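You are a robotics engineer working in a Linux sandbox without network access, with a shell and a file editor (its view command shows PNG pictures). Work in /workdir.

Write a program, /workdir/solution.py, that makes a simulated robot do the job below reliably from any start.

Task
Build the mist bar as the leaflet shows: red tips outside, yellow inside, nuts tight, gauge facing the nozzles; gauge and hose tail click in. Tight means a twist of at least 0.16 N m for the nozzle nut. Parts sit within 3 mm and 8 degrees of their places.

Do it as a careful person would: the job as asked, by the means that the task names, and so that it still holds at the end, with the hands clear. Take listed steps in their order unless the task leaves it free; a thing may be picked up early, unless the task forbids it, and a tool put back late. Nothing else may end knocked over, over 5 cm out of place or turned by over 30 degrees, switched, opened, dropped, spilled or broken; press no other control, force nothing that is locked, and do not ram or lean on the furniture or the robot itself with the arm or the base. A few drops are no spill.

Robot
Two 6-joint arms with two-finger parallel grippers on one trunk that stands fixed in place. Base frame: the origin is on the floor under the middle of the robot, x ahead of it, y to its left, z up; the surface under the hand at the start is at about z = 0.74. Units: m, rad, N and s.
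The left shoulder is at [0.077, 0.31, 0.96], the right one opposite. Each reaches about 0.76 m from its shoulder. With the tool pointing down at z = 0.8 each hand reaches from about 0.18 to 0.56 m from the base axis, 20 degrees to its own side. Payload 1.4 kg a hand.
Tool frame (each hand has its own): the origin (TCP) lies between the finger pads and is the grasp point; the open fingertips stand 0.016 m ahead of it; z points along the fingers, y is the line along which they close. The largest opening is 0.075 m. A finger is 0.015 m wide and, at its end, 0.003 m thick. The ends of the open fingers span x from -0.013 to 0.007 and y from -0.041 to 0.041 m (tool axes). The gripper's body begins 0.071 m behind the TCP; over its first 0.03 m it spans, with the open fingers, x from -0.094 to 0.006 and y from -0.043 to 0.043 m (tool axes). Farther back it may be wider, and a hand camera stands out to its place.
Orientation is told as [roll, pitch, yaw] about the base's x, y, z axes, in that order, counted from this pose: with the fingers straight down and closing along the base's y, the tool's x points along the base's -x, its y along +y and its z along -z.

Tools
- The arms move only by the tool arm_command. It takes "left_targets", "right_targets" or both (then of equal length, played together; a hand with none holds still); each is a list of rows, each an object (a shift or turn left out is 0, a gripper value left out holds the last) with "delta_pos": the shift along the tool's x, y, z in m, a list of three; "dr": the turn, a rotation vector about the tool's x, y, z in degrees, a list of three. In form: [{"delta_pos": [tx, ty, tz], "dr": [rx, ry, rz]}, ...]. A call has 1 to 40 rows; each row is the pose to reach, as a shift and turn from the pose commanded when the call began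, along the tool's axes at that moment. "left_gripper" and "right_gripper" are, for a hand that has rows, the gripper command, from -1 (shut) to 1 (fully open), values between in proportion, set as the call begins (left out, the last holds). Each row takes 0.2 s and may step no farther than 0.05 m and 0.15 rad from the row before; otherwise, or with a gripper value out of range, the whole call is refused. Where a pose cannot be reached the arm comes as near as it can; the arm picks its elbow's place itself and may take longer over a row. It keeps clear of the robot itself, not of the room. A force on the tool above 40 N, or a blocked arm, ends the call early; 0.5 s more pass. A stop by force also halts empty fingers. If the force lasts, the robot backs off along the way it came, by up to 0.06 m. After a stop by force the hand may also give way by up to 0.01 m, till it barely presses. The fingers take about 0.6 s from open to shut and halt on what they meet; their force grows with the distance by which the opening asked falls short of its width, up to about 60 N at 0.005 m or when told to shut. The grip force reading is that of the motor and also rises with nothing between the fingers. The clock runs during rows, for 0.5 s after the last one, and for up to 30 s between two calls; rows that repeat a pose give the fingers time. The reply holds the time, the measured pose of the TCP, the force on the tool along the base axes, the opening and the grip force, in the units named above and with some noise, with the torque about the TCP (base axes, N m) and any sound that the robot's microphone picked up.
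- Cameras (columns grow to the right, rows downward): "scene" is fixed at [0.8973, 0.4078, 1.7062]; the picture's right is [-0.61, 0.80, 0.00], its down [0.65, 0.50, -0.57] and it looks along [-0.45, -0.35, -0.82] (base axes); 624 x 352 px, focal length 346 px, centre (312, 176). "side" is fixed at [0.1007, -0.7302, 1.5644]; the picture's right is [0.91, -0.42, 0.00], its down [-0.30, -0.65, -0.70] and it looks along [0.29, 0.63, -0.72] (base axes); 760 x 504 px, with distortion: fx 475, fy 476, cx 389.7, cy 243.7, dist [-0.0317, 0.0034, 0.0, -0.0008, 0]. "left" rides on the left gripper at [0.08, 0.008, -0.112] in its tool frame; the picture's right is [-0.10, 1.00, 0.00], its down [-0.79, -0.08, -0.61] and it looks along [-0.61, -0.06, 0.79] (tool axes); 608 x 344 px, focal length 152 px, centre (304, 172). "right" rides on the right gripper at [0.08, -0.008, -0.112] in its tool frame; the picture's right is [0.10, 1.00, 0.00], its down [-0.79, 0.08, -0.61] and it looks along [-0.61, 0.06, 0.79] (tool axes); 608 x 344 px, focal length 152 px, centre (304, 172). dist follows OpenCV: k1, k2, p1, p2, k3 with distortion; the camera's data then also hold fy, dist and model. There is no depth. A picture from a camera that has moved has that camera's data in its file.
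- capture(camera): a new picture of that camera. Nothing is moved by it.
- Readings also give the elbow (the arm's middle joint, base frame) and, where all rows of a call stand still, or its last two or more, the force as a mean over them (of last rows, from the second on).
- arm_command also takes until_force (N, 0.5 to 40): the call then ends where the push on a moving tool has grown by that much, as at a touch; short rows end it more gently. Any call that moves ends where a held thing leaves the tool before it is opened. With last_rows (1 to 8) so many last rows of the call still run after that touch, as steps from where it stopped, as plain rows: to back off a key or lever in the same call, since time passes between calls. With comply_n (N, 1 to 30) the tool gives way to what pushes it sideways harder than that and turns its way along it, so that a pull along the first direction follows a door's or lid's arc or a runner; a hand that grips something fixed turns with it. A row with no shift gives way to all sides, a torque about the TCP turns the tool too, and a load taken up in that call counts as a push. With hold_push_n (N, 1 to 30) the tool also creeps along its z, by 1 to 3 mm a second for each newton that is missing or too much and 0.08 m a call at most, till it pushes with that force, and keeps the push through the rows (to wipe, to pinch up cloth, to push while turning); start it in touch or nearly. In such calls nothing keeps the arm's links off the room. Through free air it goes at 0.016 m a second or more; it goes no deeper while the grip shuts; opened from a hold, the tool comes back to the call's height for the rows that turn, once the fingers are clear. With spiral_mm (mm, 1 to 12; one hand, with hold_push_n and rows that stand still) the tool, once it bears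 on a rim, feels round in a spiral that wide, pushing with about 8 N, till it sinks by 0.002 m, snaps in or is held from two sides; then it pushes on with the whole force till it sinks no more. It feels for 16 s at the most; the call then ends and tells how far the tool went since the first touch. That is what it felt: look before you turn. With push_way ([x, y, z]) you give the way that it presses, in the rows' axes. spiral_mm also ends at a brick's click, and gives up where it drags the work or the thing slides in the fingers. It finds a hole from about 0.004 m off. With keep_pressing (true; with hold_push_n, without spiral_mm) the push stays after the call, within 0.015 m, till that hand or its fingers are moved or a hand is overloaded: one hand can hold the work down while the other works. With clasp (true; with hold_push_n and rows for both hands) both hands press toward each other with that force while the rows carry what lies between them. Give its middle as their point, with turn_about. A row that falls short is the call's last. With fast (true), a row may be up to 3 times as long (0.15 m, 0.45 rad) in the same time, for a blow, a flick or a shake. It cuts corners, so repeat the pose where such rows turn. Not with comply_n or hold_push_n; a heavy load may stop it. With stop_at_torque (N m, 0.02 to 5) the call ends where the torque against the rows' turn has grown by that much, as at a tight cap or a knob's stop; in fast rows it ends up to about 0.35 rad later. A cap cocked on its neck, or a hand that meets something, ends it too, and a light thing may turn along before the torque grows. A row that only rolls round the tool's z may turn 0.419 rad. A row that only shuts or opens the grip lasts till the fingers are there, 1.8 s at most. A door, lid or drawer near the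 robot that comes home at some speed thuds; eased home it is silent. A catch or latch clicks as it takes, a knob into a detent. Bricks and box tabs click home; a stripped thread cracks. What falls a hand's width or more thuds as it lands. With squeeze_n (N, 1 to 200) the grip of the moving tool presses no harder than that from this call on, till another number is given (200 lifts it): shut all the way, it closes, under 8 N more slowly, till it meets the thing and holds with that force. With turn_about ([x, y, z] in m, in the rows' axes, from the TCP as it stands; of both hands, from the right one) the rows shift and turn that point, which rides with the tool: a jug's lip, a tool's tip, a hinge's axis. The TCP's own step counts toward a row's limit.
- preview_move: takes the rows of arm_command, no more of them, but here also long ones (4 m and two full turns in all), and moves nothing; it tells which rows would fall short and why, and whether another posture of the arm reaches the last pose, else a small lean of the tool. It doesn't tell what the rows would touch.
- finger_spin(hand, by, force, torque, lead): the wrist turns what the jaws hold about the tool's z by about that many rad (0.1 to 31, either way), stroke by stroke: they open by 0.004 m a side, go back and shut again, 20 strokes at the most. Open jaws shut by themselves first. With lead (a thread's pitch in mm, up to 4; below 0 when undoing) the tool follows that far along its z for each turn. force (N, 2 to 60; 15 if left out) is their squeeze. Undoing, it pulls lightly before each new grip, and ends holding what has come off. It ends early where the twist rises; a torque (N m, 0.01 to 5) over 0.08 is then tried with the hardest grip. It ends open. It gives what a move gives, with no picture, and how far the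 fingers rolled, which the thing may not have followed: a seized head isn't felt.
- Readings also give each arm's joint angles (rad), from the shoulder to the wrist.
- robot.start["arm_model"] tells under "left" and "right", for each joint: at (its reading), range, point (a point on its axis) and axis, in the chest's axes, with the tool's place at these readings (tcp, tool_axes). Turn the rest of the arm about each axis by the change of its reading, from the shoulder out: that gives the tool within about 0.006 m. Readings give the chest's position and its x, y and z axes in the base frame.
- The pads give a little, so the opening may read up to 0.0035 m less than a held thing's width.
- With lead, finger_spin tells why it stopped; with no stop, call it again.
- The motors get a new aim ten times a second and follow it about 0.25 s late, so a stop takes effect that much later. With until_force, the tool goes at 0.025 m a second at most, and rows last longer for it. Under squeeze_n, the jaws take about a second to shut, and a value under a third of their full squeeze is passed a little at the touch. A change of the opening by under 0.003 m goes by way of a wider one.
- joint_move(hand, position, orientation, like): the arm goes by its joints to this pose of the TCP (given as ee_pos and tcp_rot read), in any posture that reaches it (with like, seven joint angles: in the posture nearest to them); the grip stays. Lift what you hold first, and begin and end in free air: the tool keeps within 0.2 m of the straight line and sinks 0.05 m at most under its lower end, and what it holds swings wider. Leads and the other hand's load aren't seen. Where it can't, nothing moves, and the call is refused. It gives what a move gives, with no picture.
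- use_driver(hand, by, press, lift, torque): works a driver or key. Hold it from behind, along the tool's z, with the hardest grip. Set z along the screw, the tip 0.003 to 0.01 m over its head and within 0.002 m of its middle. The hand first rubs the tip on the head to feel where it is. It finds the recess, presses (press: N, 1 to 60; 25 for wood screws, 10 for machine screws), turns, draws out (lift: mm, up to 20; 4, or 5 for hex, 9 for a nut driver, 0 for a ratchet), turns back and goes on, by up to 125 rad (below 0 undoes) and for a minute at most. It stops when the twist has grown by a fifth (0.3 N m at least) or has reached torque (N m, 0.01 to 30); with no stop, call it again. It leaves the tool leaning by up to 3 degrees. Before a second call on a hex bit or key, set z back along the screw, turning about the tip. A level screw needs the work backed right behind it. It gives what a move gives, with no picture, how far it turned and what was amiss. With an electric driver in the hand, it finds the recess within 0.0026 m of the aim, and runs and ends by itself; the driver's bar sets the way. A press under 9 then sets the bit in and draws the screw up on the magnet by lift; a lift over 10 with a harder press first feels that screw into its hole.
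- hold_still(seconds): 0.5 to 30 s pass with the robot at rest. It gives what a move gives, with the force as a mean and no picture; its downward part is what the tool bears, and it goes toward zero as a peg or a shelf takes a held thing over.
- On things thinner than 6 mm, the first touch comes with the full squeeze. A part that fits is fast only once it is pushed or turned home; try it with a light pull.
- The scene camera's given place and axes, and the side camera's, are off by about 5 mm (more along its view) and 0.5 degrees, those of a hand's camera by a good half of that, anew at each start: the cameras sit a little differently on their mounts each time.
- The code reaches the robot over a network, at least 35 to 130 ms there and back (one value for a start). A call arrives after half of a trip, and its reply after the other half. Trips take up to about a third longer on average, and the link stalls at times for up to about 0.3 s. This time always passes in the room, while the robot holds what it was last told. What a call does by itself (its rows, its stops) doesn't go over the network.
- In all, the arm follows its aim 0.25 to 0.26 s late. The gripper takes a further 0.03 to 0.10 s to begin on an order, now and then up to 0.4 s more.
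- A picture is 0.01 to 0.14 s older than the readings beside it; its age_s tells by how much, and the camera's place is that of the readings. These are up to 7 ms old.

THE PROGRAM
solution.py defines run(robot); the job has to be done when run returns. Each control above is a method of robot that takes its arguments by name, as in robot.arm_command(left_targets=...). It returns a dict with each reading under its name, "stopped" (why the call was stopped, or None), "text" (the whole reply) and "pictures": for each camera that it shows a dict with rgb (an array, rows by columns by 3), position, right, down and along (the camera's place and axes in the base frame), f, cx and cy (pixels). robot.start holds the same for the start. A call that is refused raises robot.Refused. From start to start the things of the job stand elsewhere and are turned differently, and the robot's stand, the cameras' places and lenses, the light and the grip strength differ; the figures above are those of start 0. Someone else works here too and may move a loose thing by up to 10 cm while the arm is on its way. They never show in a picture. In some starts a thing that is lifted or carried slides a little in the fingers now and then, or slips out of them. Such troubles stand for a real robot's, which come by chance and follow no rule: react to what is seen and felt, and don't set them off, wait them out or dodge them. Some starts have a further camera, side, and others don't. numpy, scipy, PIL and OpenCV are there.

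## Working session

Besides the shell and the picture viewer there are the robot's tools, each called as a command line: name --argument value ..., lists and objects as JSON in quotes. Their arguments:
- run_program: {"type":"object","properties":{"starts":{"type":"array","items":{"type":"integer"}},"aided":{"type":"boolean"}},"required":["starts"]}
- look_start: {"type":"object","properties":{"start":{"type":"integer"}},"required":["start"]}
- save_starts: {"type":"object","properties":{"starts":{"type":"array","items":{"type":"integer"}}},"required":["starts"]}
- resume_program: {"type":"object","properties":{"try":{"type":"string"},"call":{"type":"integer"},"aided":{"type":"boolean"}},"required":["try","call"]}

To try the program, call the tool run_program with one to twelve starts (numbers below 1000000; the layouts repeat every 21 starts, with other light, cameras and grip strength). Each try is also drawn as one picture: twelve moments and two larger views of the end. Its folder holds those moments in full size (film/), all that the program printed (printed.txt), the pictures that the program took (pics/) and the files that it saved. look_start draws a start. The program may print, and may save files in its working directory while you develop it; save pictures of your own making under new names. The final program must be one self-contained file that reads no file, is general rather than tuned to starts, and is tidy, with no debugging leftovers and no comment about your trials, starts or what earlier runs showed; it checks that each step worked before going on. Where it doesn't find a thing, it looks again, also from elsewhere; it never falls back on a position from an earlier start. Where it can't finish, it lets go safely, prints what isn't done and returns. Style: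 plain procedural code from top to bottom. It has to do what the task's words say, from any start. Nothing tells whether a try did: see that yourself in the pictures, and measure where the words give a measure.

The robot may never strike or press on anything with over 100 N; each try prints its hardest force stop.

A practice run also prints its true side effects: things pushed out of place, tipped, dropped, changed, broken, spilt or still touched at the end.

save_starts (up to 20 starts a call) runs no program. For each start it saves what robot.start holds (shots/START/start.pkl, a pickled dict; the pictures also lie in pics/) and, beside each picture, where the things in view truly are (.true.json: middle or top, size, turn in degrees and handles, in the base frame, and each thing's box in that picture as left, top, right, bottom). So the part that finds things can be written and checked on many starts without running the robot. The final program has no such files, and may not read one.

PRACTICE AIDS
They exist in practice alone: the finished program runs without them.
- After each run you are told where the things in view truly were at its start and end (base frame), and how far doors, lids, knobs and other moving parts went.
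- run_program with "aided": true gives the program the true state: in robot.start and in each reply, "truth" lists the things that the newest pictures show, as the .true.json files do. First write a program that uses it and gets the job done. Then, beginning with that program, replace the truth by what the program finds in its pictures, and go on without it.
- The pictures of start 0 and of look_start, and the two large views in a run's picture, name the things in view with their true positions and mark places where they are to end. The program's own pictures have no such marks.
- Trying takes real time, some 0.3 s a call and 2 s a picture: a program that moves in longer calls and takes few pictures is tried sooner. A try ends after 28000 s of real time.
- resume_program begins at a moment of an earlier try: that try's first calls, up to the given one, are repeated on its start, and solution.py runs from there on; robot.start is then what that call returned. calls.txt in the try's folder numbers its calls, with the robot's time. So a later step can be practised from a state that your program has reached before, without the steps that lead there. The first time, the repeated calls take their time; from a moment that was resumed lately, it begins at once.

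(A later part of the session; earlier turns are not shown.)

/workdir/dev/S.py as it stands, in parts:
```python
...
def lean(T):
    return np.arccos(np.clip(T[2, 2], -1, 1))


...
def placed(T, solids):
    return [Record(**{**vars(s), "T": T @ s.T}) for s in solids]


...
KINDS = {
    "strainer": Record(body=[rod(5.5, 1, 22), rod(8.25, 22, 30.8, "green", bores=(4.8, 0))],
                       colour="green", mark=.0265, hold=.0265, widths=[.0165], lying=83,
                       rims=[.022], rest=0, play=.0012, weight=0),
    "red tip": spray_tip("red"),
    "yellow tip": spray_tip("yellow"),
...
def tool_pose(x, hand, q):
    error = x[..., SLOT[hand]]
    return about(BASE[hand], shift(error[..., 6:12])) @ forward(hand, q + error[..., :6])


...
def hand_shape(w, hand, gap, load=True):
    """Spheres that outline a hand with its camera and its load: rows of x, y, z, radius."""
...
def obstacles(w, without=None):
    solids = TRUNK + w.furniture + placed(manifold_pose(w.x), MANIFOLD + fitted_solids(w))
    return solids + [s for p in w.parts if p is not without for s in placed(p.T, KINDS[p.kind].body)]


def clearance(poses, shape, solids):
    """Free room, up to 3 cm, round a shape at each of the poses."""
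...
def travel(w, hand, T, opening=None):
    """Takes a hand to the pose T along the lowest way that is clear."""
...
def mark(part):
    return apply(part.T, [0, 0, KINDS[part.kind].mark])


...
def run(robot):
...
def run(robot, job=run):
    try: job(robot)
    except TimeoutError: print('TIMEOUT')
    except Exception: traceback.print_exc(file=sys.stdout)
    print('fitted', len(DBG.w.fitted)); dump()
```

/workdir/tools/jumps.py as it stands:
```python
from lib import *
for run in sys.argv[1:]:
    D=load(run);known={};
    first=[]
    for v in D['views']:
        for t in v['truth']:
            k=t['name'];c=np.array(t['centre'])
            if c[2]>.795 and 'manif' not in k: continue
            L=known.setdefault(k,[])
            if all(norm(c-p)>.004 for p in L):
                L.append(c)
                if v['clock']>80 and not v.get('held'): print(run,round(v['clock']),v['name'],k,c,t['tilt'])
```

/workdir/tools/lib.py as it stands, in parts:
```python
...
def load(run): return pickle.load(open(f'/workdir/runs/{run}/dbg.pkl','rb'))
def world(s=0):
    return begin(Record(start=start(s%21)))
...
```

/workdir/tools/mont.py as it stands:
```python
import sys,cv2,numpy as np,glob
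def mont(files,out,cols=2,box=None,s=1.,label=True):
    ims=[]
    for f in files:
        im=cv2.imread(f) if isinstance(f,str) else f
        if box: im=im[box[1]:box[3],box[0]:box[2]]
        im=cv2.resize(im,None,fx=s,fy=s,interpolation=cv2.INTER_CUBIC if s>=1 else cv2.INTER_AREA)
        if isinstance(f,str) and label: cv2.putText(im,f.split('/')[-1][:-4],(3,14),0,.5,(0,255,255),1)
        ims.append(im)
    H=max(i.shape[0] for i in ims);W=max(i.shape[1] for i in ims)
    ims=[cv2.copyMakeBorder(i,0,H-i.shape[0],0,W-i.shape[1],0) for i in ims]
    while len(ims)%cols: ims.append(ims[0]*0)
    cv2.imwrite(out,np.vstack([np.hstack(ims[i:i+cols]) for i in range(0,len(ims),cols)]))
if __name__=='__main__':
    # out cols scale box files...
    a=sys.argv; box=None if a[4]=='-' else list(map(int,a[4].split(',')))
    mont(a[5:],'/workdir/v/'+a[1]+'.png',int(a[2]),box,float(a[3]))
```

run_program --starts '[21,22,23,24,25,27,28,31,32,34]' --aided true

```text
start 21: the program ran to its end; ended at 1241 s after 637 calls; force stops 0; side effects: none; picture: runs/024_start21/film.png
truly, at the start (base frame, m): mist bar manifold middle [0.515, -0.003, 0.775], turned -89.0 degrees; nozzle strainer middle [0.389, 0.36, 0.763], turned 25.0 degrees; red spray tip middle [0.577, 0.3, 0.757], turned 30.0 degrees; nozzle strainer middle [0.445, 0.447, 0.755], turned -31.0 degrees; yellow spray tip middle [0.685, 0.311, 0.749], turned 150.0 degrees; nozzle strainer middle [0.644, 0.028, 0.755], turned 170.0 degrees; yellow spray tip middle [0.383, 0.085, 0.749], turned -127.0 degrees; nozzle strainer middle [0.647, -0.08, 0.755], turned 105.0 degrees; red spray tip middle [0.351, 0.352, 0.749], turned -7.0 degrees; nozzle nut middle [0.443, -0.507, 0.751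], turned -22.0 degrees; nozzle nut middle [0.364, -0.11, 0.751], turned -134.0 degrees; nozzle nut middle [0.454, -0.357, 0.759], turned -179.0 degrees; nozzle nut middle [0.517, -0.158, 0.756], turned -148.0 degrees; pressure gauge middle [0.631, 0.211, 0.787], turned -133.0 degrees; hose tail middle [0.344, -0.245, 0.768], turned 63.0 degrees; white fittings board middle [0.507, -0.295, 0.749], turned -90.0 degrees
truly, at the end (base frame, m): mist bar manifold middle [0.514, -0.002, 0.775], turned -89.0 degrees; nozzle strainer middle [0.492, 0.026, 0.804], turned -24.0 degrees; red spray tip middle [0.495, -0.089, 0.824], turned 31.0 degrees; yellow spray tip middle [0.492, 0.026, 0.824], turned 122.0 degrees; nozzle strainer middle [0.494, -0.032, 0.804], turned -167.0 degrees; yellow spray tip middle [0.494, -0.032, 0.824], turned -133.0 degrees; nozzle strainer middle [0.495, -0.089, 0.804], turned 124.0 degrees; red spray tip middle [0.545, 0.125, 0.747], turned 141.0 degrees; nozzle nut middle [0.443, -0.507, 0.751], turned -22.0 degrees; nozzle nut middle [0.491, 0.084, 0.819], turned -93.0 degrees; nozzle nut middle [0.454, -0.357, 0.759], turned -179.0 degrees; nozzle nut middle [0.517, -0.158, 0.756], turned -148.0 degrees; pressure gauge middle [0.649, 0.106, 0.751], turned 82.0 degrees; hose tail middle [0.344, -0.245, 0.768], turned 63.0 degrees; white parts board middle [0.507, 0.285, 0.75], turned -90.0 degrees; white fittings board middle [0.507, -0.295, 0.749], turned -90.0 degrees
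TIMEOUT
fitted 7
sim 1241 s, real 1417 s, cpu 300 s, 236 views, 288 MB

start 22: the program ran to its end; ended at 1926 s after 1159 calls; force stops 0; side effects: none; picture: runs/024_start22/film.png
truly, at the start (base frame, m): mist bar manifold middle [0.534, 0.052, 0.775], turned -93.0 degrees; nozzle strainer middle [0.395, 0.543, 0.755], turned -61.0 degrees; red spray tip middle [0.445, 0.417, 0.757], turned -7.0 degrees; nozzle strainer middle [0.578, 0.26, 0.763], turned 131.0 degrees; yellow spray tip middle [0.402, 0.451, 0.757], turned 14.0 degrees; nozzle strainer middle [0.523, 0.243, 0.763], turned -77.0 degrees; yellow spray tip middle [0.389, 0.34, 0.757], turned -7.0 degrees; nozzle strainer middle [0.492, 0.433, 0.763], turned -41.0 degrees; red spray tip middle [0.727, 0.132, 0.749], turned 2.0 degrees; nozzle nut middle [0.454, -0.225, 0.759], turned -9.0 degrees; nozzle nut middle [0.383, -0.211, 0.751], turned 9.0 degrees; nozzle nut middle [0.703, -0.246, 0.759], turned 134.0 degrees; nozzle nut middle [0.441, -0.428, 0.751], turned 46.0 degrees; pressure gauge middle [0.654, 0.421, 0.787], turned -16.0 degrees; hose tail middle [0.404, -0.112, 0.768], turned -42.0 degrees; white parts board middle [0.522, 0.358, 0.75], turned -93.0 degrees
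truly, at the end (base frame, m): mist bar manifold middle [0.533, 0.052, 0.775], turned -93.0 degrees; nozzle strainer middle [0.517, 0.14, 0.804], turned -118.0 degrees; red spray tip middle [0.517, 0.14, 0.824], turned -84.0 degrees; nozzle strainer middle [0.51, 0.025, 0.804], turned 97.0 degrees; yellow spray tip middle [0.513, 0.082, 0.824], turned -42.0 degrees; nozzle strainer middle [0.507, -0.033, 0.804], turned -102.0 degrees; yellow spray tip middle [0.51, 0.024, 0.824], turned -40.0 degrees; nozzle strainer middle [0.513, 0.082, 0.803], turned -82.0 degrees; red spray tip middle [0.507, -0.034, 0.824], turned -23.0 degrees; nozzle nut middle [0.514, 0.082, 0.814], turned -82.0 degrees; nozzle nut middle [0.517, 0.14, 0.814], turned 24.0 degrees; nozzle nut middle [0.51, 0.024, 0.814], turned -163.0 degrees; nozzle nut middle [0.507, -0.034, 0.814], turned 95.0 degrees; pressure gauge middle [0.583, 0.107, 0.826], turned -96.0 degrees; hose tail middle [0.576, -0.009, 0.814], turned -45.0 degrees; white parts board middle [0.522, 0.358, 0.75], turned -93.0 degrees
fitted 14
sim 1926 s, real 1966 s, cpu 236 s, 265 views, 264 MB

start 23: the program ran to its end; ended at 1585 s after 862 calls; force stops 0; side effects: none; picture: runs/024_start23/film.png
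truly, at the start (base frame, m): mist bar manifold middle [0.521, -0.004, 0.775], turned -87.0 degrees; nozzle strainer middle [0.486, 0.501, 0.755], turned 70.0 degrees; red spray tip middle [0.361, 0.078, 0.749], turned 45.0 degrees; nozzle strainer middle [0.443, 0.374, 0.763], turned -23.0 degrees; yellow spray tip middle [0.486, 0.274, 0.757], turned -136.0 degrees; nozzle strainer middle [0.535, 0.176, 0.763], turned 97.0 degrees; yellow spray tip middle [0.35, 0.002, 0.749], turned 39.0 degrees; nozzle strainer middle [0.342, 0.227, 0.747], turned -87.0 degrees; red spray tip middle [0.388, 0.158, 0.757], turned 3.0 degrees; nozzle nut middle [0.498, -0.368, 0.759], turned 119.0 degrees; nozzle nut middle [0.35, -0.08, 0.751], turned -146.0 degrees; nozzle nut middle [0.547, -0.168, 0.759], turned -31.0 degrees; nozzle nut middle [0.644, -0.189, 0.759], turned -129.0 degrees; pressure gauge middle [0.565, 0.401, 0.787], turned 103.0 degrees; hose tail middle [0.629, -0.249, 0.776], turned 22.0 degrees; white parts board middle [0.489, 0.283, 0.75], turned -84.0 degrees
truly, at the end (base frame, m): mist bar manifold middle [0.519, -0.004, 0.775], turned -87.0 degrees; nozzle strainer middle [0.494, 0.081, 0.804], turned 12.0 degrees; red spray tip middle [0.503, -0.091, 0.824], turned 32.0 degrees; nozzle strainer middle [0.496, 0.024, 0.804], turned -73.0 degrees; yellow spray tip middle [0.497, 0.024, 0.824], turned -132.0 degrees; nozzle strainer middle [0.499, -0.034, 0.804], turned 55.0 degrees; yellow spray tip middle [0.5, -0.034, 0.824], turned 66.0 degrees; red spray tip middle [0.494, 0.081, 0.824], turned -1.0 degrees; nozzle nut middle [0.503, -0.092, 0.814], turned 98.0 degrees; nozzle nut middle [0.494, 0.082, 0.814], turned -122.0 degrees;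 nozzle nut middle [0.497, 0.024, 0.814], turned -4.0 degrees; nozzle nut middle [0.5, -0.034, 0.814], turned -107.0 degrees; pressure gauge middle [0.563, 0.057, 0.826], turned -88.0 degrees; hose tail middle [0.569, -0.059, 0.814], turned 25.0 degrees; white parts board middle [0.489, 0.283, 0.75], turned -84.0 degrees; white fittings board middle [0.518, -0.295, 0.749], turned -88.0 degrees
fitted 14
sim 1585 s, real 1711 s, cpu 209 s, 211 views, 260 MB

start 24: the program ran to its end; ended at 1370 s after 826 calls; force stops 0; side effects: mistbar tip3 is still touched; picture: runs/024_start24/film.png
truly, at the start (base frame, m): mist bar manifold middle [0.518, 0.088, 0.775], turned -90.0 degrees; nozzle strainer middle [0.621, 0.11, 0.755], turned -16.0 degrees; red spray tip middle [0.38, 0.053, 0.749], turned 19.0 degrees; nozzle strainer middle [0.437, 0.27, 0.763], turned 160.0 degrees; yellow spray tip middle [0.356, 0.287, 0.747], turned -88.0 degrees; nozzle strainer middle [0.622, 0.053, 0.755], turned 54.0 degrees; yellow spray tip middle [0.504, 0.309, 0.757], turned 169.0 degrees; nozzle strainer middle [0.338, 0.267, 0.755], turned -109.0 degrees; red spray tip middle [0.604, 0.399, 0.757], turned -27.0 degrees; nozzle nut middle [0.513, -0.143, 0.759], turned 18.0 degrees; nozzle nut middle [0.555, -0.276, 0.759], turned -103.0 degrees; nozzle nut middle [0.404, -0.343, 0.751], turned -174.0 degrees; nozzle nut middle [0.362, -0.257, 0.751], turned -92.0 degrees; pressure gauge middle [0.632, 0.293, 0.787], turned -38.0 degrees; hose tail middle [0.477, -0.405, 0.768], turned -151.0 degrees; white parts board middle [0.507, 0.385, 0.75], turned -90.0 degrees
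truly, at the end (base frame, m): mist bar manifold middle [0.519, 0.088, 0.775], turned -91.0 degrees; nozzle strainer middle [0.497, 0.059, 0.804], turned -26.0 degrees; red spray tip middle [0.496, 0.001, 0.824], turned 17.0 degrees; yellow spray tip middle [0.496, 0.06, 0.824], turned 168.0 degrees; nozzle strainer middle [0.496, 0.001, 0.804], turned 83.0 degrees; yellow spray tip middle [0.497, 0.117, 0.824], turned 146.0 degrees; nozzle strainer middle [0.498, 0.117, 0.804], turned -43.0 degrees; red spray tip middle [0.499, 0.176, 0.835], turned 176.0 degrees; nozzle nut middle [0.499, 0.175, 0.819], turned 56.0 degrees; nozzle nut middle [0.555, -0.276, 0.759], turned -103.0 degrees; nozzle nut middle [0.404, -0.343, 0.751], turned -174.0 degrees; nozzle nut middle [0.362, -0.257, 0.751], turned -92.0 degrees; pressure gauge middle [0.632, 0.293, 0.787], turned -38.0 degrees; hose tail middle [0.477, -0.405, 0.768], turned -151.0 degrees; white parts board middle [0.507, 0.385, 0.75], turned -90.0 degrees; mist bar leaflet middle [0.833, 0.091, 0.873], turned -92.0 degrees
TIMEOUT
fitted 7
sim 1370 s, real 1552 s, cpu 290 s, 246 views, 286 MB

start 25: the program ran to its end; ended at 1706 s after 1003 calls; force stops 0; side effects: none; picture: runs/024_start25/film.png
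truly, at the start (base frame, m): mist bar manifold middle [0.593, -0.021, 0.775], turned -95.0 degrees; nozzle strainer middle [0.679, 0.257, 0.763], turned -94.0 degrees; red spray tip middle [0.397, 0.269, 0.749], turned 147.0 degrees; nozzle strainer middle [0.402, 0.368, 0.755], turned 119.0 degrees; yellow spray tip middle [0.41, 0.028, 0.749], turned 149.0 degrees; nozzle strainer middle [0.392, -0.119, 0.755], turned 91.0 degrees; yellow spray tip middle [0.37, 0.21, 0.749], turned -159.0 degrees; nozzle strainer middle [0.591, 0.169, 0.763], turned -19.0 degrees; red spray tip middle [0.651, 0.352, 0.757], turned -128.0 degrees; nozzle nut middle [0.462, -0.098, 0.751], turned 111.0 degrees; nozzle nut middle [0.49, -0.389, 0.759], turned 76.0 degrees; nozzle nut middle [0.441, -0.49, 0.751], turned -116.0 degrees; nozzle nut middle [0.575, -0.354, 0.759], turned -37.0 degrees; pressure gauge middle [0.474, -0.046, 0.779], turned 7.0 degrees; hose tail middle [0.674, -0.274, 0.776], turned 114.0 degrees; white parts board middle [0.573, 0.276, 0.75], turned -93.0 degrees
truly, at the end (base frame, m): mist bar manifold middle [0.592, -0.022, 0.775], turned -95.0 degrees; red spray tip middle [0.564, -0.106, 0.824], turned 90.0 degrees; yellow spray tip middle [0.568, -0.048, 0.824], turned 158.0 degrees; nozzle strainer middle [0.564, -0.107, 0.804], turned 86.0 degrees; yellow spray tip middle [0.574, 0.009, 0.824], turned -171.0 degrees; nozzle strainer middle [0.569, -0.049, 0.804], turned -39.0 degrees; red spray tip middle [0.579, 0.066, 0.824], turned -163.0 degrees; nozzle nut middle [0.578, 0.067, 0.814], turned 99.0 degrees; nozzle nut middle [0.569, -0.049, 0.814], turned 90.0 degrees; nozzle nut middle [0.564, -0.107, 0.814], turned -69.0 degrees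; nozzle nut middle [0.574, 0.009, 0.814], turned -32.0 degrees; pressure gauge middle [0.644, 0.032, 0.826], turned -96.0 degrees; hose tail middle [0.634, -0.083, 0.814], turned 116.0 degrees; white fittings board middle [0.557, -0.295, 0.749], turned -90.0 degrees; white parts board middle [0.573, 0.276, 0.75], turned -93.0 degrees
fitted 14
sim 1706 s, real 1758 s, cpu 215 s, 229 views, 282 MB

start 27: the program ran to its end; ended at 1947 s after 975 calls; force stops 0; side effects: none; picture: runs/024_start27/film.png
truly, at the start (base frame, m): mist bar manifold middle [0.518, -0.011, 0.775], turned -88.0 degrees; nozzle strainer middle [0.55, 0.323, 0.763], turned 134.0 degrees; red spray tip middle [0.598, 0.249, 0.757], turned -72.0 degrees; nozzle strainer middle [0.5, 0.279, 0.763], turned -93.0 degrees; yellow spray tip middle [0.498, 0.503, 0.749], turned 12.0 degrees; nozzle strainer middle [0.529, 0.141, 0.755], turned 29.0 degrees; yellow spray tip middle [0.687, -0.039, 0.749], turned 3.0 degrees; nozzle strainer middle [0.336, -0.093, 0.755], turned -70.0 degrees; red spray tip middle [0.379, 0.094, 0.749], turned 166.0 degrees; nozzle nut middle [0.493, -0.263, 0.759], turned -51.0 degrees; nozzle nut middle [0.407, -0.042, 0.751], turned 63.0 degrees; nozzle nut middle [0.547, -0.223, 0.759], turned -21.0 degrees; nozzle nut middle [0.584, -0.299, 0.759], turned -145.0 degrees; pressure gauge middle [0.632, 0.344, 0.787], turned -67.0 degrees; hose tail middle [0.396, -0.182, 0.776], turned 5.0 degrees; white fittings board middle [0.522, -0.284, 0.749], turned -91.0 degrees
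truly, at the end (base frame, m): mist bar manifold middle [0.517, -0.013, 0.775], turned -88.0 degrees; red spray tip middle [0.493, 0.073, 0.824], turned -91.0 degrees; yellow spray tip middle [0.495, 0.015, 0.824], turned -41.0 degrees; yellow spray tip middle [0.497, -0.042, 0.824], turned -9.0 degrees; nozzle strainer middle [0.499, -0.1, 0.804], turned -69.0 degrees; red spray tip middle [0.529, -0.039, 0.748], turned 161.0 degrees; nozzle nut middle [0.497, -0.042, 0.814], turned 3.0 degrees; nozzle nut middle [0.493, 0.074, 0.814], turned 8.0 degrees; nozzle nut middle [0.495, 0.016, 0.814], turned 23.0 degrees; nozzle nut middle [0.499, -0.1, 0.819], turned -120.0 degrees; pressure gauge middle [0.632, 0.344, 0.787], turned -67.0 degrees; hose tail middle [0.396, -0.182, 0.776], turned 5.0 degrees; white parts board middle [0.513, 0.29, 0.75], turned -90.0 degrees; white fittings board middle [0.522, -0.284, 0.749], turned -91.0 degrees
Not done: red tip, nut, hose tail, gauge
fitted 10
sim 1947 s, real 1975 s, cpu 395 s, 267 views, 296 MB

start 28: the program ran to its end; ended at 1654 s after 970 calls; force stops 0; side effects: none; picture: runs/024_start28/film.png
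truly, at the start (base frame, m): mist bar manifold middle [0.505, -0.068, 0.775], turned -128.0 degrees; nozzle strainer middle [0.362, 0.207, 0.755], turned -119.0 degrees; red spray tip middle [0.549, 0.201, 0.757], turned -120.0 degrees; nozzle strainer middle [0.409, 0.313, 0.763], turned 47.0 degrees; yellow spray tip middle [0.588, 0.286, 0.757], turned -122.0 degrees; nozzle strainer middle [0.337, 0.293, 0.755], turned 179.0 degrees; yellow spray tip middle [0.348, 0.16, 0.749], turned 32.0 degrees; nozzle strainer middle [0.46, 0.245, 0.763], turned 177.0 degrees; red spray tip middle [0.354, 0.257, 0.749], turned 24.0 degrees; nozzle nut middle [0.589, -0.434, 0.759], turned 43.0 degrees; nozzle nut middle [0.453, -0.416, 0.759], turned -17.0 degrees; nozzle nut middle [0.329, -0.106, 0.751], turned 148.0 degrees; nozzle nut middle [0.519, -0.465, 0.759], turned -115.0 degrees; pressure gauge middle [0.696, 0.218, 0.779], turned -155.0 degrees; hose tail middle [0.35, -0.501, 0.768], turned 17.0 degrees; white fittings board middle [0.507, -0.345, 0.749], turned -90.0 degrees
truly, at the end (base frame, m): mist bar manifold middle [0.504, -0.068, 0.775], turned -127.0 degrees; nozzle strainer middle [0.434, -0.124, 0.803], turned -157.0 degrees; red spray tip middle [0.434, -0.125, 0.824], turned -173.0 degrees; nozzle strainer middle [0.539, 0.014, 0.804], turned 8.0 degrees; yellow spray tip middle [0.505, -0.033, 0.824], turned -158.0 degrees; nozzle strainer middle [0.504, -0.032, 0.804], turned 142.0 degrees; yellow spray tip middle [0.469, -0.079, 0.824], turned 10.0 degrees; nozzle strainer middle [0.469, -0.078, 0.804], turned 148.0 degrees; red spray tip middle [0.54, 0.014, 0.824], turned -7.0 degrees; nozzle nut middle [0.47, -0.078, 0.814],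 turned 89.0 degrees; nozzle nut middle [0.505, -0.032, 0.814], turned -15.0 degrees; nozzle nut middle [0.54, 0.014, 0.814], turned -175.0 degrees; nozzle nut middle [0.435, -0.124, 0.814], turned -172.0 degrees; pressure gauge middle [0.576, -0.05, 0.826], turned -129.0 degrees; hose tail middle [0.506, -0.142, 0.814], turned 69.0 degrees; white fittings board middle [0.507, -0.345, 0.749], turned -90.0 degrees
fitted 14
sim 1654 s, real 1751 s, cpu 202 s, 224 views, 260 MB

start 31: the program ran to its end; ended at 1603 s after 905 calls; force stops 0; side effects: none; picture: runs/024_start31/film.png
truly, at the start (base frame, m): mist bar manifold middle [0.581, 0.036, 0.775], turned -89.0 degrees; nozzle strainer middle [0.441, 0.149, 0.755], turned 66.0 degrees; red spray tip middle [0.516, 0.191, 0.749], turned -155.0 degrees; nozzle strainer middle [0.444, 0.08, 0.755], turned 11.0 degrees; yellow spray tip middle [0.513, 0.527, 0.749], turned -19.0 degrees; nozzle strainer middle [0.482, 0.088, 0.755], turned 3.0 degrees; yellow spray tip middle [0.642, 0.405, 0.757], turned -154.0 degrees; nozzle strainer middle [0.665, 0.275, 0.763], turned 78.0 degrees; red spray tip middle [0.385, 0.287, 0.749], turned -18.0 degrees; nozzle nut middle [0.698, 0.162, 0.751], turned 126.0 degrees; nozzle nut middle [0.514, -0.423, 0.751], turned 65.0 degrees; nozzle nut middle [0.396, -0.06, 0.751], turned 169.0 degrees; nozzle nut middle [0.376, -0.322, 0.751], turned -82.0 degrees; pressure gauge middle [0.408, 0.463, 0.779], turned 49.0 degrees; hose tail middle [0.546, -0.329, 0.776], turned 19.0 degrees; white fittings board middle [0.555, -0.248, 0.749], turned -90.0 degrees
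truly, at the end (base frame, m): mist bar manifold middle [0.579, 0.035, 0.775], turned -90.0 degrees; nozzle strainer middle [0.558, 0.064, 0.804], turned 67.0 degrees; red spray tip middle [0.558, -0.052, 0.824], turned -94.0 degrees; nozzle strainer middle [0.558, -0.052, 0.804], turned 11.0 degrees; yellow spray tip middle [0.558, 0.064, 0.824], turned -40.0 degrees; nozzle strainer middle [0.558, 0.006, 0.804], turned -34.0 degrees; yellow spray tip middle [0.558, 0.006, 0.824], turned 171.0 degrees; nozzle strainer middle [0.558, 0.121, 0.804], turned 55.0 degrees; red spray tip middle [0.558, 0.121, 0.824], turned -41.0 degrees; nozzle nut middle [0.558, 0.122, 0.814], turned 161.0 degrees; nozzle nut middle [0.559, -0.052, 0.814], turned 95.0 degrees; nozzle nut middle [0.558, 0.064, 0.814], turned -135.0 degrees; nozzle nut middle [0.558, 0.006, 0.814], turned -80.0 degrees; pressure gauge middle [0.626, 0.093, 0.826], turned -91.0 degrees; hose tail middle [0.627, -0.023, 0.814], turned 50.0 degrees; white parts board middle [0.557, 0.335, 0.75], turned -90.0 degrees
fitted 14
sim 1603 s, real 1704 s, cpu 210 s, 219 views, 260 MB

start 32: the program ran to its end; ended at 2064 s after 1016 calls; force stops 0; side effects: none; picture: runs/024_start32/film.png
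truly, at the start (base frame, m): mist bar manifold middle [0.517, 0.195, 0.775], turned -90.0 degrees; nozzle strainer middle [0.65, 0.475, 0.763], turned -52.0 degrees; red spray tip middle [0.56, 0.497, 0.757], turned 10.0 degrees; nozzle strainer middle [0.33, 0.207, 0.755], turned 103.0 degrees; yellow spray tip middle [0.507, 0.397, 0.757], turned 5.0 degrees; nozzle strainer middle [0.438, 0.658, 0.755], turned 119.0 degrees; yellow spray tip middle [0.422, 0.252, 0.749], turned -8.0 degrees; nozzle strainer middle [0.372, 0.343, 0.747], turned -75.0 degrees; red spray tip middle [0.398, 0.155, 0.749], turned 112.0 degrees; nozzle nut middle [0.436, -0.213, 0.759], turned 131.0 degrees; nozzle nut middle [0.648, 0.239, 0.751], turned 158.0 degrees; nozzle nut middle [0.391, 0.197, 0.751], turned -1.0 degrees; nozzle nut middle [0.646, -0.115, 0.759], turned -7.0 degrees; pressure gauge middle [0.402, 0.573, 0.787], turned -95.0 degrees; hose tail middle [0.597, -0.095, 0.776], turned 52.0 degrees; white fittings board middle [0.525, -0.116, 0.749], turned -86.0 degrees
truly, at the end (base frame, m): mist bar manifold middle [0.515, 0.195, 0.775], turned -90.0 degrees; red spray tip middle [0.494, 0.282, 0.824], turned -14.0 degrees; nozzle nut middle [0.494, 0.282, 0.814], turned 173.0 degrees; nozzle nut middle [0.494, 0.224, 0.814], turned -1.0 degrees; pressure gauge middle [0.402, 0.573, 0.787], turned -95.0 degrees; hose tail middle [0.597, -0.095, 0.776], turned 52.0 degrees; white parts board middle [0.52, 0.475, 0.75], turned -89.0 degrees
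Not done: red tip, nut, hose tail, gauge
fitted 10
sim 2064 s, real 2018 s, cpu 374 s, 338 views, 285 MB

start 34: the program ran to its end; ended at 1581 s after 891 calls; force stops 0; side effects: none; picture: runs/024_start34/film.png
truly, at the start (base frame, m): mist bar manifold middle [0.543, 0.195, 0.775], turned 81.0 degrees; nozzle strainer middle [0.634, 0.449, 0.763], turned 111.0 degrees; red spray tip middle [0.625, 0.57, 0.757], turned 11.0 degrees; nozzle strainer middle [0.661, 0.299, 0.755], turned 33.0 degrees; yellow spray tip middle [0.41, 0.272, 0.749], turned 11.0 degrees; nozzle strainer middle [0.538, 0.461, 0.763], turned -74.0 degrees; yellow spray tip middle [0.667, 0.153, 0.749], turned 122.0 degrees; nozzle strainer middle [0.517, 0.382, 0.763], turned -110.0 degrees; red spray tip middle [0.356, 0.454, 0.749], turned -77.0 degrees; nozzle nut middle [0.358, 0.133, 0.751], turned -172.0 degrees; nozzle nut middle [0.42, 0.106, 0.751], turned -152.0 degrees; nozzle nut middle [0.405, -0.255, 0.751], turned -142.0 degrees; nozzle nut middle [0.488, -0.291, 0.751], turned -86.0 degrees; pressure gauge middle [0.447, 0.675, 0.779], turned -164.0 degrees; hose tail middle [0.497, -0.158, 0.776], turned -32.0 degrees; white fittings board middle [0.517, -0.088, 0.749], turned -91.0 degrees
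truly, at the end (base frame, m): mist bar manifold middle [0.542, 0.195, 0.775], turned 81.0 degrees; nozzle strainer middle [0.567, 0.22, 0.804], turned 91.0 degrees; red spray tip middle [0.576, 0.278, 0.824], turned -19.0 degrees; nozzle strainer middle [0.549, 0.106, 0.803], turned 7.0 degrees; yellow spray tip middle [0.567, 0.22, 0.824], turned 1.0 degrees; nozzle strainer middle [0.576, 0.277, 0.804], turned -98.0 degrees; yellow spray tip middle [0.558, 0.163, 0.824], turned 128.0 degrees; nozzle strainer middle [0.558, 0.163, 0.804], turned -134.0 degrees; red spray tip middle [0.549, 0.106, 0.824], turned -117.0 degrees; nozzle nut middle [0.576, 0.277, 0.814], turned -152.0 degrees; nozzle nut middle [0.567, 0.22, 0.814], turned -158.0 degrees; nozzle nut middle [0.558, 0.163, 0.814], turned -91.0 degrees; nozzle nut middle [0.549, 0.105, 0.814], turned -115.0 degrees; pressure gauge middle [0.486, 0.145, 0.826], turned 82.0 degrees; hose tail middle [0.504, 0.259, 0.814], turned 27.0 degrees; white parts board middle [0.508, 0.508, 0.75], turned -91.0 degrees
fitted 14
sim 1581 s, real 1743 s, cpu 195 s, 214 views, 260 MB
```

```bash
cd /workdir; for r in 21 24 27 32; do echo == $r; tools/g 024_start$r 0 3000 "NOT|GONE|LOST|BLOCK|TIGHT|!|MISSING|parts|SLID|MOVED" | cut -c1-110 | head -14; done
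```

```text
== 21
 69 parts 14 h1.4@0.347,-0.245/0 n1.6@0.456,-0.358/1 s1.6@0.391,0.360/0 s1.6@0.448,0.447/0 s1.6@0.650,-0.080/0
 194 parts 14 h1.6@0.347,-0.244/1 s1.7@0.649,0.028/0 s1.7@0.392,0.361/0 n1.6@0.457,-0.359/1 s1.6@0.449,0.448/1
 569 ! left None {'heard': 'thud'} [-4.0, 3.0, 0.1]
 695 TIP MISSING 0.0
 695 NOT SEATED
 766 parts 7 h1.4@0.347,-0.244/1 n1.5@0.459,-0.359/0 n1.5@0.447,-0.512/0 n1.5@0.523,-0.158/30 r1.3@0.549,0.123
 816 NOT TAKEN red tip [0.5492 0.1257 0.749] False
 828 NOT TAKEN red tip [0.5498 0.1256 0.748] True
 840 NOT TAKEN red tip [0.5495 0.1259 0.7484] True
 904 parts 7 h1.4@0.348,-0.245/1 n1.7@0.458,-0.359/0 n1.5@0.446,-0.510/0 n1.5@0.523,-0.159/27 g1.2@0.675,0.103
 956 NOT TAKEN red tip [0.5505 0.1247 0.7476] False
 996 NOT TAKEN red tip [0.5502 0.1258 0.7479] True
1010 NOT TAKEN red tip [0.5499 0.1255 0.7486] True
1073 parts 7 h1.5@0.348,-0.243/0 n1.6@0.458,-0.358/0 n1.5@0.522,-0.159/29 n1.4@0.446,-0.509/0 g1.2@0.675,0.104
== 24
 67 parts 14 h1.3@0.476,-0.410/0 n1.7@0.513,-0.148/1 s1.7@0.338,0.264/0 n1.7@0.554,-0.281/0 s1.6@0.439,0.267/0
 177 parts 14 h1.3@0.476,-0.409/0 n1.7@0.555,-0.281/1 n1.6@0.360,-0.260/0 n1.6@0.515,-0.148/0 r1.6@0.381,0.050
 264 GONE strainer [0.3394 0.2644 0.7664] False
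 323 parts 13 h1.3@0.477,-0.410/1 n1.8@0.514,-0.147/0 n1.7@0.555,-0.281/0 s1.6@0.623,0.049/0 n1.6@0.361,-0.261
 383 NOT TAKEN strainer [0.3679 0.1691 0.7484] False
 570 held 0.21 0.32 0.55 [0.2 -0.1 0. -0.2] [-2.8 -0. 0.2 63.] 0.0113 SLID err [0.8 1.2 -0.9] tilt 0 yaw -27.0
 573 TIGHT way left 0.0019 -0.0001
 828 TIP MISSING 0.0
 828 NOT SEATED
 896 parts 7 h1.3@0.478,-0.411/0 n1.7@0.556,-0.281/0 n1.5@0.361,-0.261/0 n1.5@0.404,-0.349/0 r1.3@0.443,0.039/
 949 NOT TAKEN red tip [0.444 0.0384 0.7475] False
== 27
 69 parts 14 h1.4@0.396,-0.182/179 n1.8@0.548,-0.223/0 n1.8@0.494,-0.263/0 n1.7@0.585,-0.300/0 s1.7@0.529,0.14
 194 parts 14 h1.5@0.397,-0.181/1 n1.7@0.494,-0.263/0 s1.7@0.551,0.324/0 s1.7@0.502,0.280/0 r1.6@0.380,0.097/1
 248 held 0.64 0.75 0.72 [-0.6 0. 0. 3.8] [-0.4 0.1 0.4 -2.3] 0.0164 SLID err [-0.9 1.7 1.7] tilt 0 yaw 134.0
 387 GONE strainer [0.3369 -0.0912 0.7665] False
 451 parts 11 h1.4@0.397,-0.182/179 n1.7@0.586,-0.300/0 n1.7@0.549,-0.223/1 s1.7@0.434,-0.109/0 n1.6@0.495,-0.
1428 TIP MISSING 0.0
1428 NOT SEATED
1508 parts 3 h1.4@0.397,-0.182/0 g1.2@0.636,0.344/0 n0.9@0.478,0.595/92
1580 parts 3 h1.5@0.398,-0.182/1 g1.3@0.637,0.345/0 n0.9@0.446,0.583/19
1673 parts 3 h1.4@0.398,-0.182/0 g1.2@0.635,0.344/0 n1.3@0.537,0.014/98
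1744 parts 3 h1.5@0.398,-0.182/1 g1.3@0.636,0.345/0 n0.9@0.458,0.588/18
1837 parts 3 h1.4@0.399,-0.182/0 g1.1@0.634,0.344/0 n0.8@0.855,0.244/25
1908 parts 3 h1.5@0.398,-0.182/0 g1.2@0.635,0.344/0 n0.8@0.855,0.244/25
== 32
 71 parts 14 h1.4@0.594,-0.101/179 n1.6@0.431,-0.217/0 s1.6@0.440,0.656/0 r1.5@0.396,0.151/0 s1.5@0.329,0.203/
 182 parts 14 h1.4@0.595,-0.101/178 s1.6@0.330,0.204/1 n1.6@0.431,-0.217/0 n1.6@0.648,0.235/0 r1.6@0.397,0.151
 239 TIGHT way left -0.0011 -0.0027
 276 GONE strainer [0.4403 0.6563 0.7678] False
 339 parts 13 h1.4@0.594,-0.099/179 n1.6@0.433,-0.215/0 s1.6@0.330,0.204/0 s1.6@0.360,0.336/83 n1.6@0.649,0.23
 911 GONE nut [0.3894 0.195 0.7514] False
 976 parts 5 h1.3@0.596,-0.100/178 n1.7@0.434,-0.216/0 n1.4@0.441,0.163/0 n1.4@0.645,-0.119/0 g0.9@0.402,0.565
1516 TIP MISSING 0.0
1516 NOT SEATED
1589 parts 4 h1.4@0.598,-0.100/0 r1.4@0.455,0.141/101 g1.1@0.405,0.576/0 n0.9@0.540,0.795/0
1622 NOT TAKEN red tip [0.4549 0.141 0.7482] True
1632 NOT TAKEN red tip [0.4548 0.1408 0.748] True
1640 NOT TAKEN red tip [0.4547 0.1412 0.7484] True
1704 parts 4 h1.4@0.597,-0.099/0 g1.0@0.403,0.571/0 r1.4@0.455,0.141/104 n0.8@0.494,0.820/89
```

```bash
cd /workdir; W=135 tools/g 024_start21 500 696 "" | grep -A60 -E "STEP (4|5|8) " | grep -v -E "refine|locate|nudge|take|bring|push" | awk '/STEP/{p=($3==5||$3==4||$3==8)} p' | head -60; tools/g 024_start21 300 700 STEP
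```

```text
 639 STEP 8 nut call 367
 639 route nut left tilt 20 cost 0.6 0.6 slant 0.0 
 649 route nut left tilt 20 cost 0.4 0.4 slant 0.0 
 665 gap 0.0277 5.5 [0.2 0.8 13.3] 
 668 held 0.50 0.52 0.83 [0.3 0. 0.1 4.2] [0.4 0. 0.3 26.4] 0.0272 err [0.6 -1. -0.1] tilt 1 yaw -134.0
 672 held 0.63 0.64 0.67 [0.2 0.2 0.1 4.4] [0.3 0.1 0.3 18.8] 0.0272 err [1.1 -0.3 0.9] tilt 0 yaw -96.0
 672 dip aim [-0. -0. 22.] foot [-1.3 -0.1 24.] TRUE [-0.3 -2. 23.] tilt 0 yaw -96.0
 686 held 0.60 0.59 0.67 [0.2 0. 0. 2.6] [0.3 0. 0.2 13.7] 0.0272 err [-0.9 1.3 -0.] tilt 0 yaw -93.0
 686 foot 0 [-0.5 0.2 5.2] in 1.00 TRUE [0.7 0.1 5.] tilt 0 yaw -93.0
 695 seated? 0.59 0.76 [-0.2 -0.4 -0.3 -29.9 -2.5 -0.1] TRUE [0.7 0.1 -0.] tilt 0 yaw -93.0
 695 TIP MISSING 0.0
 695 NOT SEATED
 321 STEP 2 strainer call 154
 370 STEP 3 strainer call 189
 425 STEP 4 red tip call 224
 480 STEP 5 red tip call 258
 536 STEP 6 yellow tip call 298
 588 STEP 7 yellow tip call 333
 639 STEP 8 nut call 367
```

```bash
cd /workdir; W=135 tools/g 024_start21 455 480 "" "cal |refine|locate|take"; W=135 tools/g 024_start21 560 588 "" "cal |refine|locate|take"; python tools/jumps.py 024_start21 | tail -8; cat tools/pv.py
```

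```text
 455 gap 0.0112 4.2 [0.8 0.1 18.2] 
 455 held 0.57 0.62 0.76 [-0.3 -0.2 -0. 1.3] [-0.5 -0.1 -0.1 55.1] 0.0112 err [-0. 1.5 0.7] tilt 0 yaw -7.0
 458 held 0.55 0.56 0.70 [-0.1 -0.2 -0.1 0.6] [-0.2 -0.1 -0.2 29.6] 0.0104 err [0.2 2. 1.2] tilt 1 yaw -7.0
 458 bring cost 0.4
 463 held 0.45 0.46 0.51 [-0.3 -0.2 -0.1 1.4] [-0.4 -0.2 0.1 39.3] 0.0104 err [-0.2 -0.8 0.2] tilt 0 yaw -44.0
 463 dip aim [0. -0. 7.] foot [1. 0.8 13.9] TRUE [-1.2 0.9 14.] tilt 0 yaw -44.0
 467 nudge 4 [-0.3 0.2 0.7] [2.5 -2.3 -2.8]
 470 push 2 [-0.7 0.4 -3.4] 
 471 push 3.5 [0.1 0.1 -0.3] 
 471 held 0.41 0.45 0.52 [-0.3 -0.1 -0.1 1.7] [-0.4 -0.1 -0.3 64.9] 0.0104 err [0.8 0.3 -0.] tilt 1 yaw -44.0
 471 foot 0 [-1.4 0.2 0.1] in 0.98 TRUE [-0.3 -2. -0.] tilt 1 yaw -44.0
 480 seated? 0.52 0.71 [0.7 -0.9 -0.1 7.6 -92.5 -0.7] TRUE [-0.3 -2. -0.] tilt 0 yaw -44.0
 480 STEP 5 red tip call 258
 480 route red tip left tilt 35 cost 0.0 0.5 slant 0.0 
 561 gap 0.0108 20.1 [2.3 0.3 20.2] 
 561 held 0.57 0.61 0.72 [-0.6 -0.1 -0. -0.] [-0.6 -0. -0.1 -0.1] 0.0108 err [2.5 3.2 1.] tilt 0 yaw 150.0
 564 held 0.59 0.56 0.73 [-0.6 -0.1 -0. 1.1] [0.1 -0. 0.7 161.2] 0.0106 err [3. 3. 1.5] tilt 1 yaw 150.0
 564 bring cost 0.4
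 569 ! left None {'heard': 'thud'} [-4.0, 3.0, 0.1]
 570 bring cost 0.1
 572 held 0.55 0.55 0.64 [-0.6 0. -0. 0.3] [-0.5 0. -0. 3.3] 0.0106 err [1. -0. 0.5] tilt 1 yaw 121.0
 572 dip aim [0.1 -0. 7.] foot [2.3 -2.4 15.3] TRUE [1.8 1.3 15.] tilt 1 yaw 121.0
 575 nudge 2 [0.4 0.1 -0.5] [-0.5 -0.5 -1.2]
 577 push 2 [0.1 -0.1 -3.] thud
 579 push 3.5 [0. 0.1 -0.2] thud
 579 held 0.51 0.43 0.62 [-0.5 0. -0. 0.5] [0.8 0.1 0.2 209.2] 0.0106 err [0.6 0.6 -0.] tilt 1 yaw 121.0
 579 foot 0 [-1.1 0.4 0.3] in 0.99 TRUE [-0.3 -1.6 -0.] tilt 1 yaw 121.0
 588 seated? 0.57 0.69 [0.2 -0.8 0.5 24. -45.1 0.8] TRUE [-0.3 -1.7 -0.] tilt 0 yaw 121.0
 588 STEP 7 yellow tip call 333
 588 route yellow tip left tilt 30 cost 0.1 0.3 slant 0.0 
# pv.py RUN t0 t1 [names] : crops round the pinch point
from lib import *
run,t0,t1=sys.argv[1],float(sys.argv[2]),float(sys.argv[3]);names=sys.argv[4].split(',') if len(sys.argv)>4 else None
D=load(run);ims=[];V=D['views'];R=int(os.environ.get('R',42));size=int(os.environ.get('SIZE',250))
for i,d in enumerate(V):
    if not t0<=d['clock']<=t1 or names and d['name'] not in names or d['camera'] not in HANDS: continue
    v=thaw(d);T=tool_pose(v.x,v.camera,v.q);u=pixels(v,apply(inv(v.pose)@T,[0,0,PINCH])).astype(int)
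    box=(max(0,u[0]-R),max(0,u[1]-R),min(608,u[0]+R),min(344,u[1]+R))
    h=V[i+1]['held'] if i+1<len(V) and d['held'] and V[i+1].get('held') else d['held']
    ims.append(draw(v,placed(T@h[1],KINDS[h[0]].body) if h else MANIFOLD[:1],size,dots=bool(h) and 'NODOT' not in os.environ,text='%d %d %s'%(i,d['clock'],d['name'][:6]),box=box))
import shutil
if os.path.exists('v/a.png'): os.remove('v/a.png')
print(len(ims));mont(ims[::int(os.environ.get('EVERY',1))][:24],'v/a.png',int(os.environ.get('COLS',6)))
```

```bash
cd /workdir; cat tools/jumps.py tools/calls.py tools/lib.py; python tools/calls.py 024_start21 562 571; W=135 tools/g 024_start21 536 561 "route"
```

```text
from lib import *
for run in sys.argv[1:]:
    D=load(run);known={};
    first=[]
    for v in D['views']:
        for t in v['truth']:
            k=t['name'];c=np.array(t['centre'])
            if c[2]>.795 and 'manif' not in k: continue
            L=known.setdefault(k,[])
            if all(norm(c-p)>.004 for p in L):
                L.append(c)
                if v['clock']>80 and not v.get('held'): print(run,round(v['clock']),v['name'],k,c,t['tilt'])
from lib import *
D=load(sys.argv[1]);t0,t1=map(float,sys.argv[2:4])
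for c in D['calls']:
    if t0<=c['clock']<=t1: print('%.1f'%c['clock'],c['hand'][0],c['q'].round(3),((c['aim']-c['q'])*1e3).round(0),c['F'],(apply(forward(c['hand'],c['q']),[0,0,PINCH])*1e3).round(1),c['gap'])
import os; os.environ["OPENBLAS_NUM_THREADS"]="1"
import sys,json,glob,pickle,time; sys.path.insert(0,'/workdir/dev'); sys.path.insert(0,'/workdir/tools')
import S
from S import *
from mont import mont
np.set_printoptions(precision=4,suppress=True,linewidth=190)
NAMES={'nozzle strainer':'strainer','red spray tip':'red tip','yellow spray tip':'yellow tip','nozzle nut':'nut','hose tail':'hose tail','pressure gauge':'gauge'}
HALF={'strainer':.0155,'red tip':.009,'yellow tip':.009,'nut':.011,'hose tail':.028,'gauge':.0395}
def truth(s):
    T={}
    for f in glob.glob(f'/workdir/shots/{s}/pics/*.true.json'):
        for t in json.load(open(f))['things']: T[(t['name'],tuple(t['centre']))]=t
    return list(T.values())
def start(s): return pickle.load(open(f'/workdir/shots/{s}/start.pkl','rb'))
def draw(view,solids,size=300,pad=10,dots=True,text='',box=None):
    uv=outline(within(view,getattr(view,"bare",view.free)),solids,[])[1];H,W=view.rgb.shape[:2]
    al=pixels(view,apply(inv(view.pose),corners(solids)))
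    x0,y0,x1,y1=box or (*np.clip(al.min(0)-pad,0,[W-9,H-9]).astype(int),*np.clip(al.max(0)+pad,9,[W,H]).astype(int))
    s=min(size/(x1-x0),size/(y1-y0))
    im=cv2.resize(view.rgb[y0:y1,x0:x1,::-1],None,fx=s,fy=s,interpolation=cv2.INTER_CUBIC)
    for u in uv if dots else (): cv2.circle(im,tuple((((u-[x0,y0]+.5)*s-.5)*8).round().astype(int).tolist()),8,(255,0,255),-1,cv2.LINE_AA,3)
    cv2.putText(im,text,(3,13),0,.45,(0,255,255),1)
    return im
def thaw(d):
    d=d if len(d["x"])==51 else dict(d,x=np.zeros(51))
    rgb=cv2.imread(d['file']) if 'file' in d else cv2.imdecode(d['png'],1);sm=cv2.GaussianBlur(rgb.astype(np.float32),(0,0),.6)
    un=lambda b:np.unpackbits(b)[:rgb.size//3].reshape(rgb.shape[:2])*np.uint8(64)
    v=Record(**{**d,'free':un(d['free']),'bare':un(d['bare'])},rgb=rgb,tones=np.int16(sm@OPPONENT.T*64),maps={c:np.uint8(m*64) for c,m in colour_maps(sm).items()});v.pose=camera_pose(v.x,v);return v
def load(run): return pickle.load(open(f'/workdir/runs/{run}/dbg.pkl','rb'))
def world(s=0):
    return begin(Record(start=start(s%21)))
def surveyed(run,n=18):
    D=load(run);w=world();V=[thaw(d) for d in D['views'][:n]];q=DBG.quiet;DBG.quiet=True
    for v in V: calibrate(w,v,True)
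    for v in V: v.pose=camera_pose(w.x,v)
    DBG.quiet=q;T={(t['name'],tuple(t['centre'])):t for v in V for t in v.truth}.values()
    m=[t for t in T if 'manif' in t['name']][0]
    A=manifold_pose(w.x)@inv(frame([*m['centre'][:2],TABLE])@turn('z',np.radians(m['yaw'])))
    return w,V,[dict(t,c=apply(A,t['centre']),T=A@frame(t['centre'])@turn('z',np.radians(t['yaw']))) for t in T]
cv2.setNumThreads(1)
562.4 l [0.028 1.252 0.836 0.39  0.035 0.009] [ 3.  3.  2. -9.  0. -1.] [-2.7, -0.6, 0.6] [693.2 311.6 748.3] 0.0106
563.9 l [0.028 1.227 0.815 0.457 0.037 0.009] [  3. -19.  -8.   4.  -1.  -0.] [-0.1, -0.1, -1.4] [689.6 311.2 764.1] 0.0106
568.8 l [-0.542  0.616  1.701  0.21  -0.005 -0.039] [ -2.   4. -20. -32.  -1.  -9.] [-4.0, 3.0, 0.1] [489.8  40.3 822.3] 0.0106
569.9 l [-0.542  0.601  1.683  0.256 -0.008 -0.046] [ -2. -14. -17.  14.   3.  -2.] [-1.2, 1.2, -1.7] [487.7  41.7 830.4] 0.0106
 536 route yellow tip left tilt 42 cost 0.2 0.8 slant 0.0 
 546 route yellow tip left tilt 42 cost 0.2 0.8 slant 0.0 
```

```bash
cd /workdir; cat > tools/st.py <<'E'
# st.py RUN N : parts at a checkpoint against the truth
from lib import *
def state(run,n=None,t=None):
    D=load(run);w=world(int(run.split('start')[1]))
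    n=max(k for k in D['points'] if k<=n)
    vars(w).update(pickle.loads(D['points'][n]));return w,D
if __name__=='__main__':
    w,D=state(sys.argv[1],int(sys.argv[2]))
    print(w.x[48:])
    for p in w.parts: print(p.kind,mark(p).round(3),round(np.degrees(lean(p.T))),round(p.merit,2))
E
python tools/st.py 024_start21 298; grep -n " 56[0-9]\.\| 57[0-2]\." runs/024_start21/calls.txt | cut -c1-150 | head; ls runs/024_start21 runs/024_start21/film
```

```text
[ 0.5197 -0.0032 -1.5584]
hose tail [ 0.347 -0.244  0.762] 2 1.58
nut [ 0.457 -0.359  0.759] 1 1.61
yellow tip [0.387 0.086 0.748] 1 1.57
yellow tip [0.689 0.31  0.75 ] 0 1.43
gauge [0.64  0.214 0.765] 1 1.43
nut [ 0.522 -0.158  0.756] 26 1.39
nut [ 0.446 -0.51   0.75 ] 1 1.39
nut [ 0.367 -0.113  0.749] 0 1.38
313:313 560.8 s arm_command
314:314 560.9 s capture
315:315 562.4 s arm_command
316:316 563.9 s arm_command
317:317 564.0 s capture
318:318 568.8 s arm_command
319:319 569.9 s arm_command
320:320 572.4 s arm_command
321:321 572.5 s capture
runs/024_start21:
calls.txt
dbg.pkl
film
film.png
out.txt
pics
printed.txt
solution.py
views

runs/024_start21/film:
00_0s.png
01_40s.png
02_106s.png
03_142s.png
04_241s.png
05_338s.png
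06_471s.png
07_649s.png
08_850s.png
09_953s.png
10_1073s.png
11_1241s.png
```

```bash
cd /workdir; cat > tools/u1.py <<'E'
from st import *
w,D=state('024_start21',298)
C=[c for c in D['calls'] if 563<c['clock']<570]
arm=w.arm['left'];arm.q=C[0]['q'];arm.aim=C[0]['aim'];arm.gap=.0106;arm.adrift=False;w.busy='left'
part=w.parts.pop(3);v=[v for v in D['views'] if 563<v['clock']<565][0];part.grasp=v['held'][1];arm.part=part;w.x=v['x']
def fol(w,hand,path,*a,**k):
    st=[arm.q]+list(path);sh=hand_shape(w,hand,arm.gap);g=[p for p in w.parts if p.kind=='gauge'][0]
    for p,q in zip(st,st[1:]):
        for u in np.linspace(p,q,2+int(np.abs(p-q).max()/.1)):
            T=tool_pose(w.x,hand,u);print(u.round(2),T[:3,3].round(3),clearance(T[None],sh,obstacles(w)).round(3),clearance(T[None],sh,placed(g.T,KINDS['gauge'].body)).round(3))
S.follow=fol
travel(w,'left',tool_pose(w.x,'left',C[2]['q']))
E
python tools/u1.py
```

```text
[0.03 1.23 0.81 0.46 0.04 0.01] [0.683 0.314 0.785] [0.017] [0.017]
[0.03 1.2  0.75 0.54 0.04 0.01] [0.685 0.314 0.811] [0.03] [0.03]
[0.03 1.18 0.69 0.63 0.04 0.01] [0.685 0.314 0.838] [0.03] [0.03]
[0.03 1.16 0.63 0.71 0.04 0.01] [0.683 0.314 0.865] [0.03] [0.03]
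[0.03 1.16 0.63 0.71 0.04 0.01] [0.683 0.314 0.865] [0.03] [0.03]
[0.03 1.16 0.63 0.71 0.04 0.01] [0.683 0.314 0.865] [0.03] [0.03]
[0.03 1.16 0.63 0.71 0.04 0.01] [0.683 0.314 0.865] [0.03] [0.03]
[-0.02  1.11  0.72  0.67  0.03  0.01] [0.676 0.282 0.867] [0.03] [0.03]
[-0.07  1.05  0.82  0.64  0.03  0.  ] [0.667 0.251 0.868] [0.03] [0.03]
[-0.12  1.    0.91  0.6   0.03 -0.  ] [0.655 0.22  0.869] [0.018] [0.018]
[-0.17  0.95  1.    0.56  0.03 -0.01] [0.641 0.192 0.87 ] [0.019] [0.019]
[-0.22  0.89  1.1   0.53  0.02 -0.01] [0.624 0.164 0.871] [0.03] [0.03]
[-0.28  0.84  1.19  0.49  0.02 -0.01] [0.605 0.139 0.871] [0.03] [0.03]
[-0.33  0.79  1.28  0.45  0.02 -0.02] [0.585 0.115 0.87 ] [0.03] [0.03]
[-0.38  0.74  1.38  0.41  0.02 -0.02] [0.562 0.093 0.87 ] [0.03] [0.03]
[-0.43  0.68  1.47  0.38  0.01 -0.02] [0.538 0.074 0.868] [0.03] [0.03]
[-0.48  0.63  1.57  0.34  0.01 -0.03] [0.512 0.056 0.867] [0.023] [0.03]
[-0.53  0.58  1.66  0.3   0.01 -0.03] [0.485 0.041 0.865] [0.019] [0.03]
[-0.53  0.58  1.66  0.3   0.01 -0.03] [0.485 0.041 0.865] [0.019] [0.03]
[-0.53  0.59  1.67  0.28  0.01 -0.03] [0.485 0.041 0.858] [0.012] [0.03]
[-0.53  0.59  1.67  0.28  0.01 -0.03] [0.485 0.041 0.858] [0.012] [0.03]
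[-0.53  0.59  1.67  0.28  0.01 -0.03] [0.485 0.041 0.858] [0.012] [0.03]
[-0.53  0.59  1.67  0.28  0.01 -0.03] [0.485 0.041 0.858] [0.012] [0.03]
[-0.53  0.59  1.68  0.27  0.   -0.04] [0.484 0.04  0.855] [0.01] [0.03]
[-0.53  0.59  1.68  0.27  0.   -0.04] [0.484 0.04  0.855] [0.01] [0.03]
[-0.54  0.6   1.68  0.27 -0.   -0.04] [0.484 0.039 0.853] [0.008] [0.03]
[-0.54  0.6   1.68  0.27 -0.   -0.04] [0.484 0.039 0.853] [0.008] [0.03]
[-0.54  0.6   1.68  0.26 -0.01 -0.05] [0.483 0.037 0.851] [0.005] [0.03]
```

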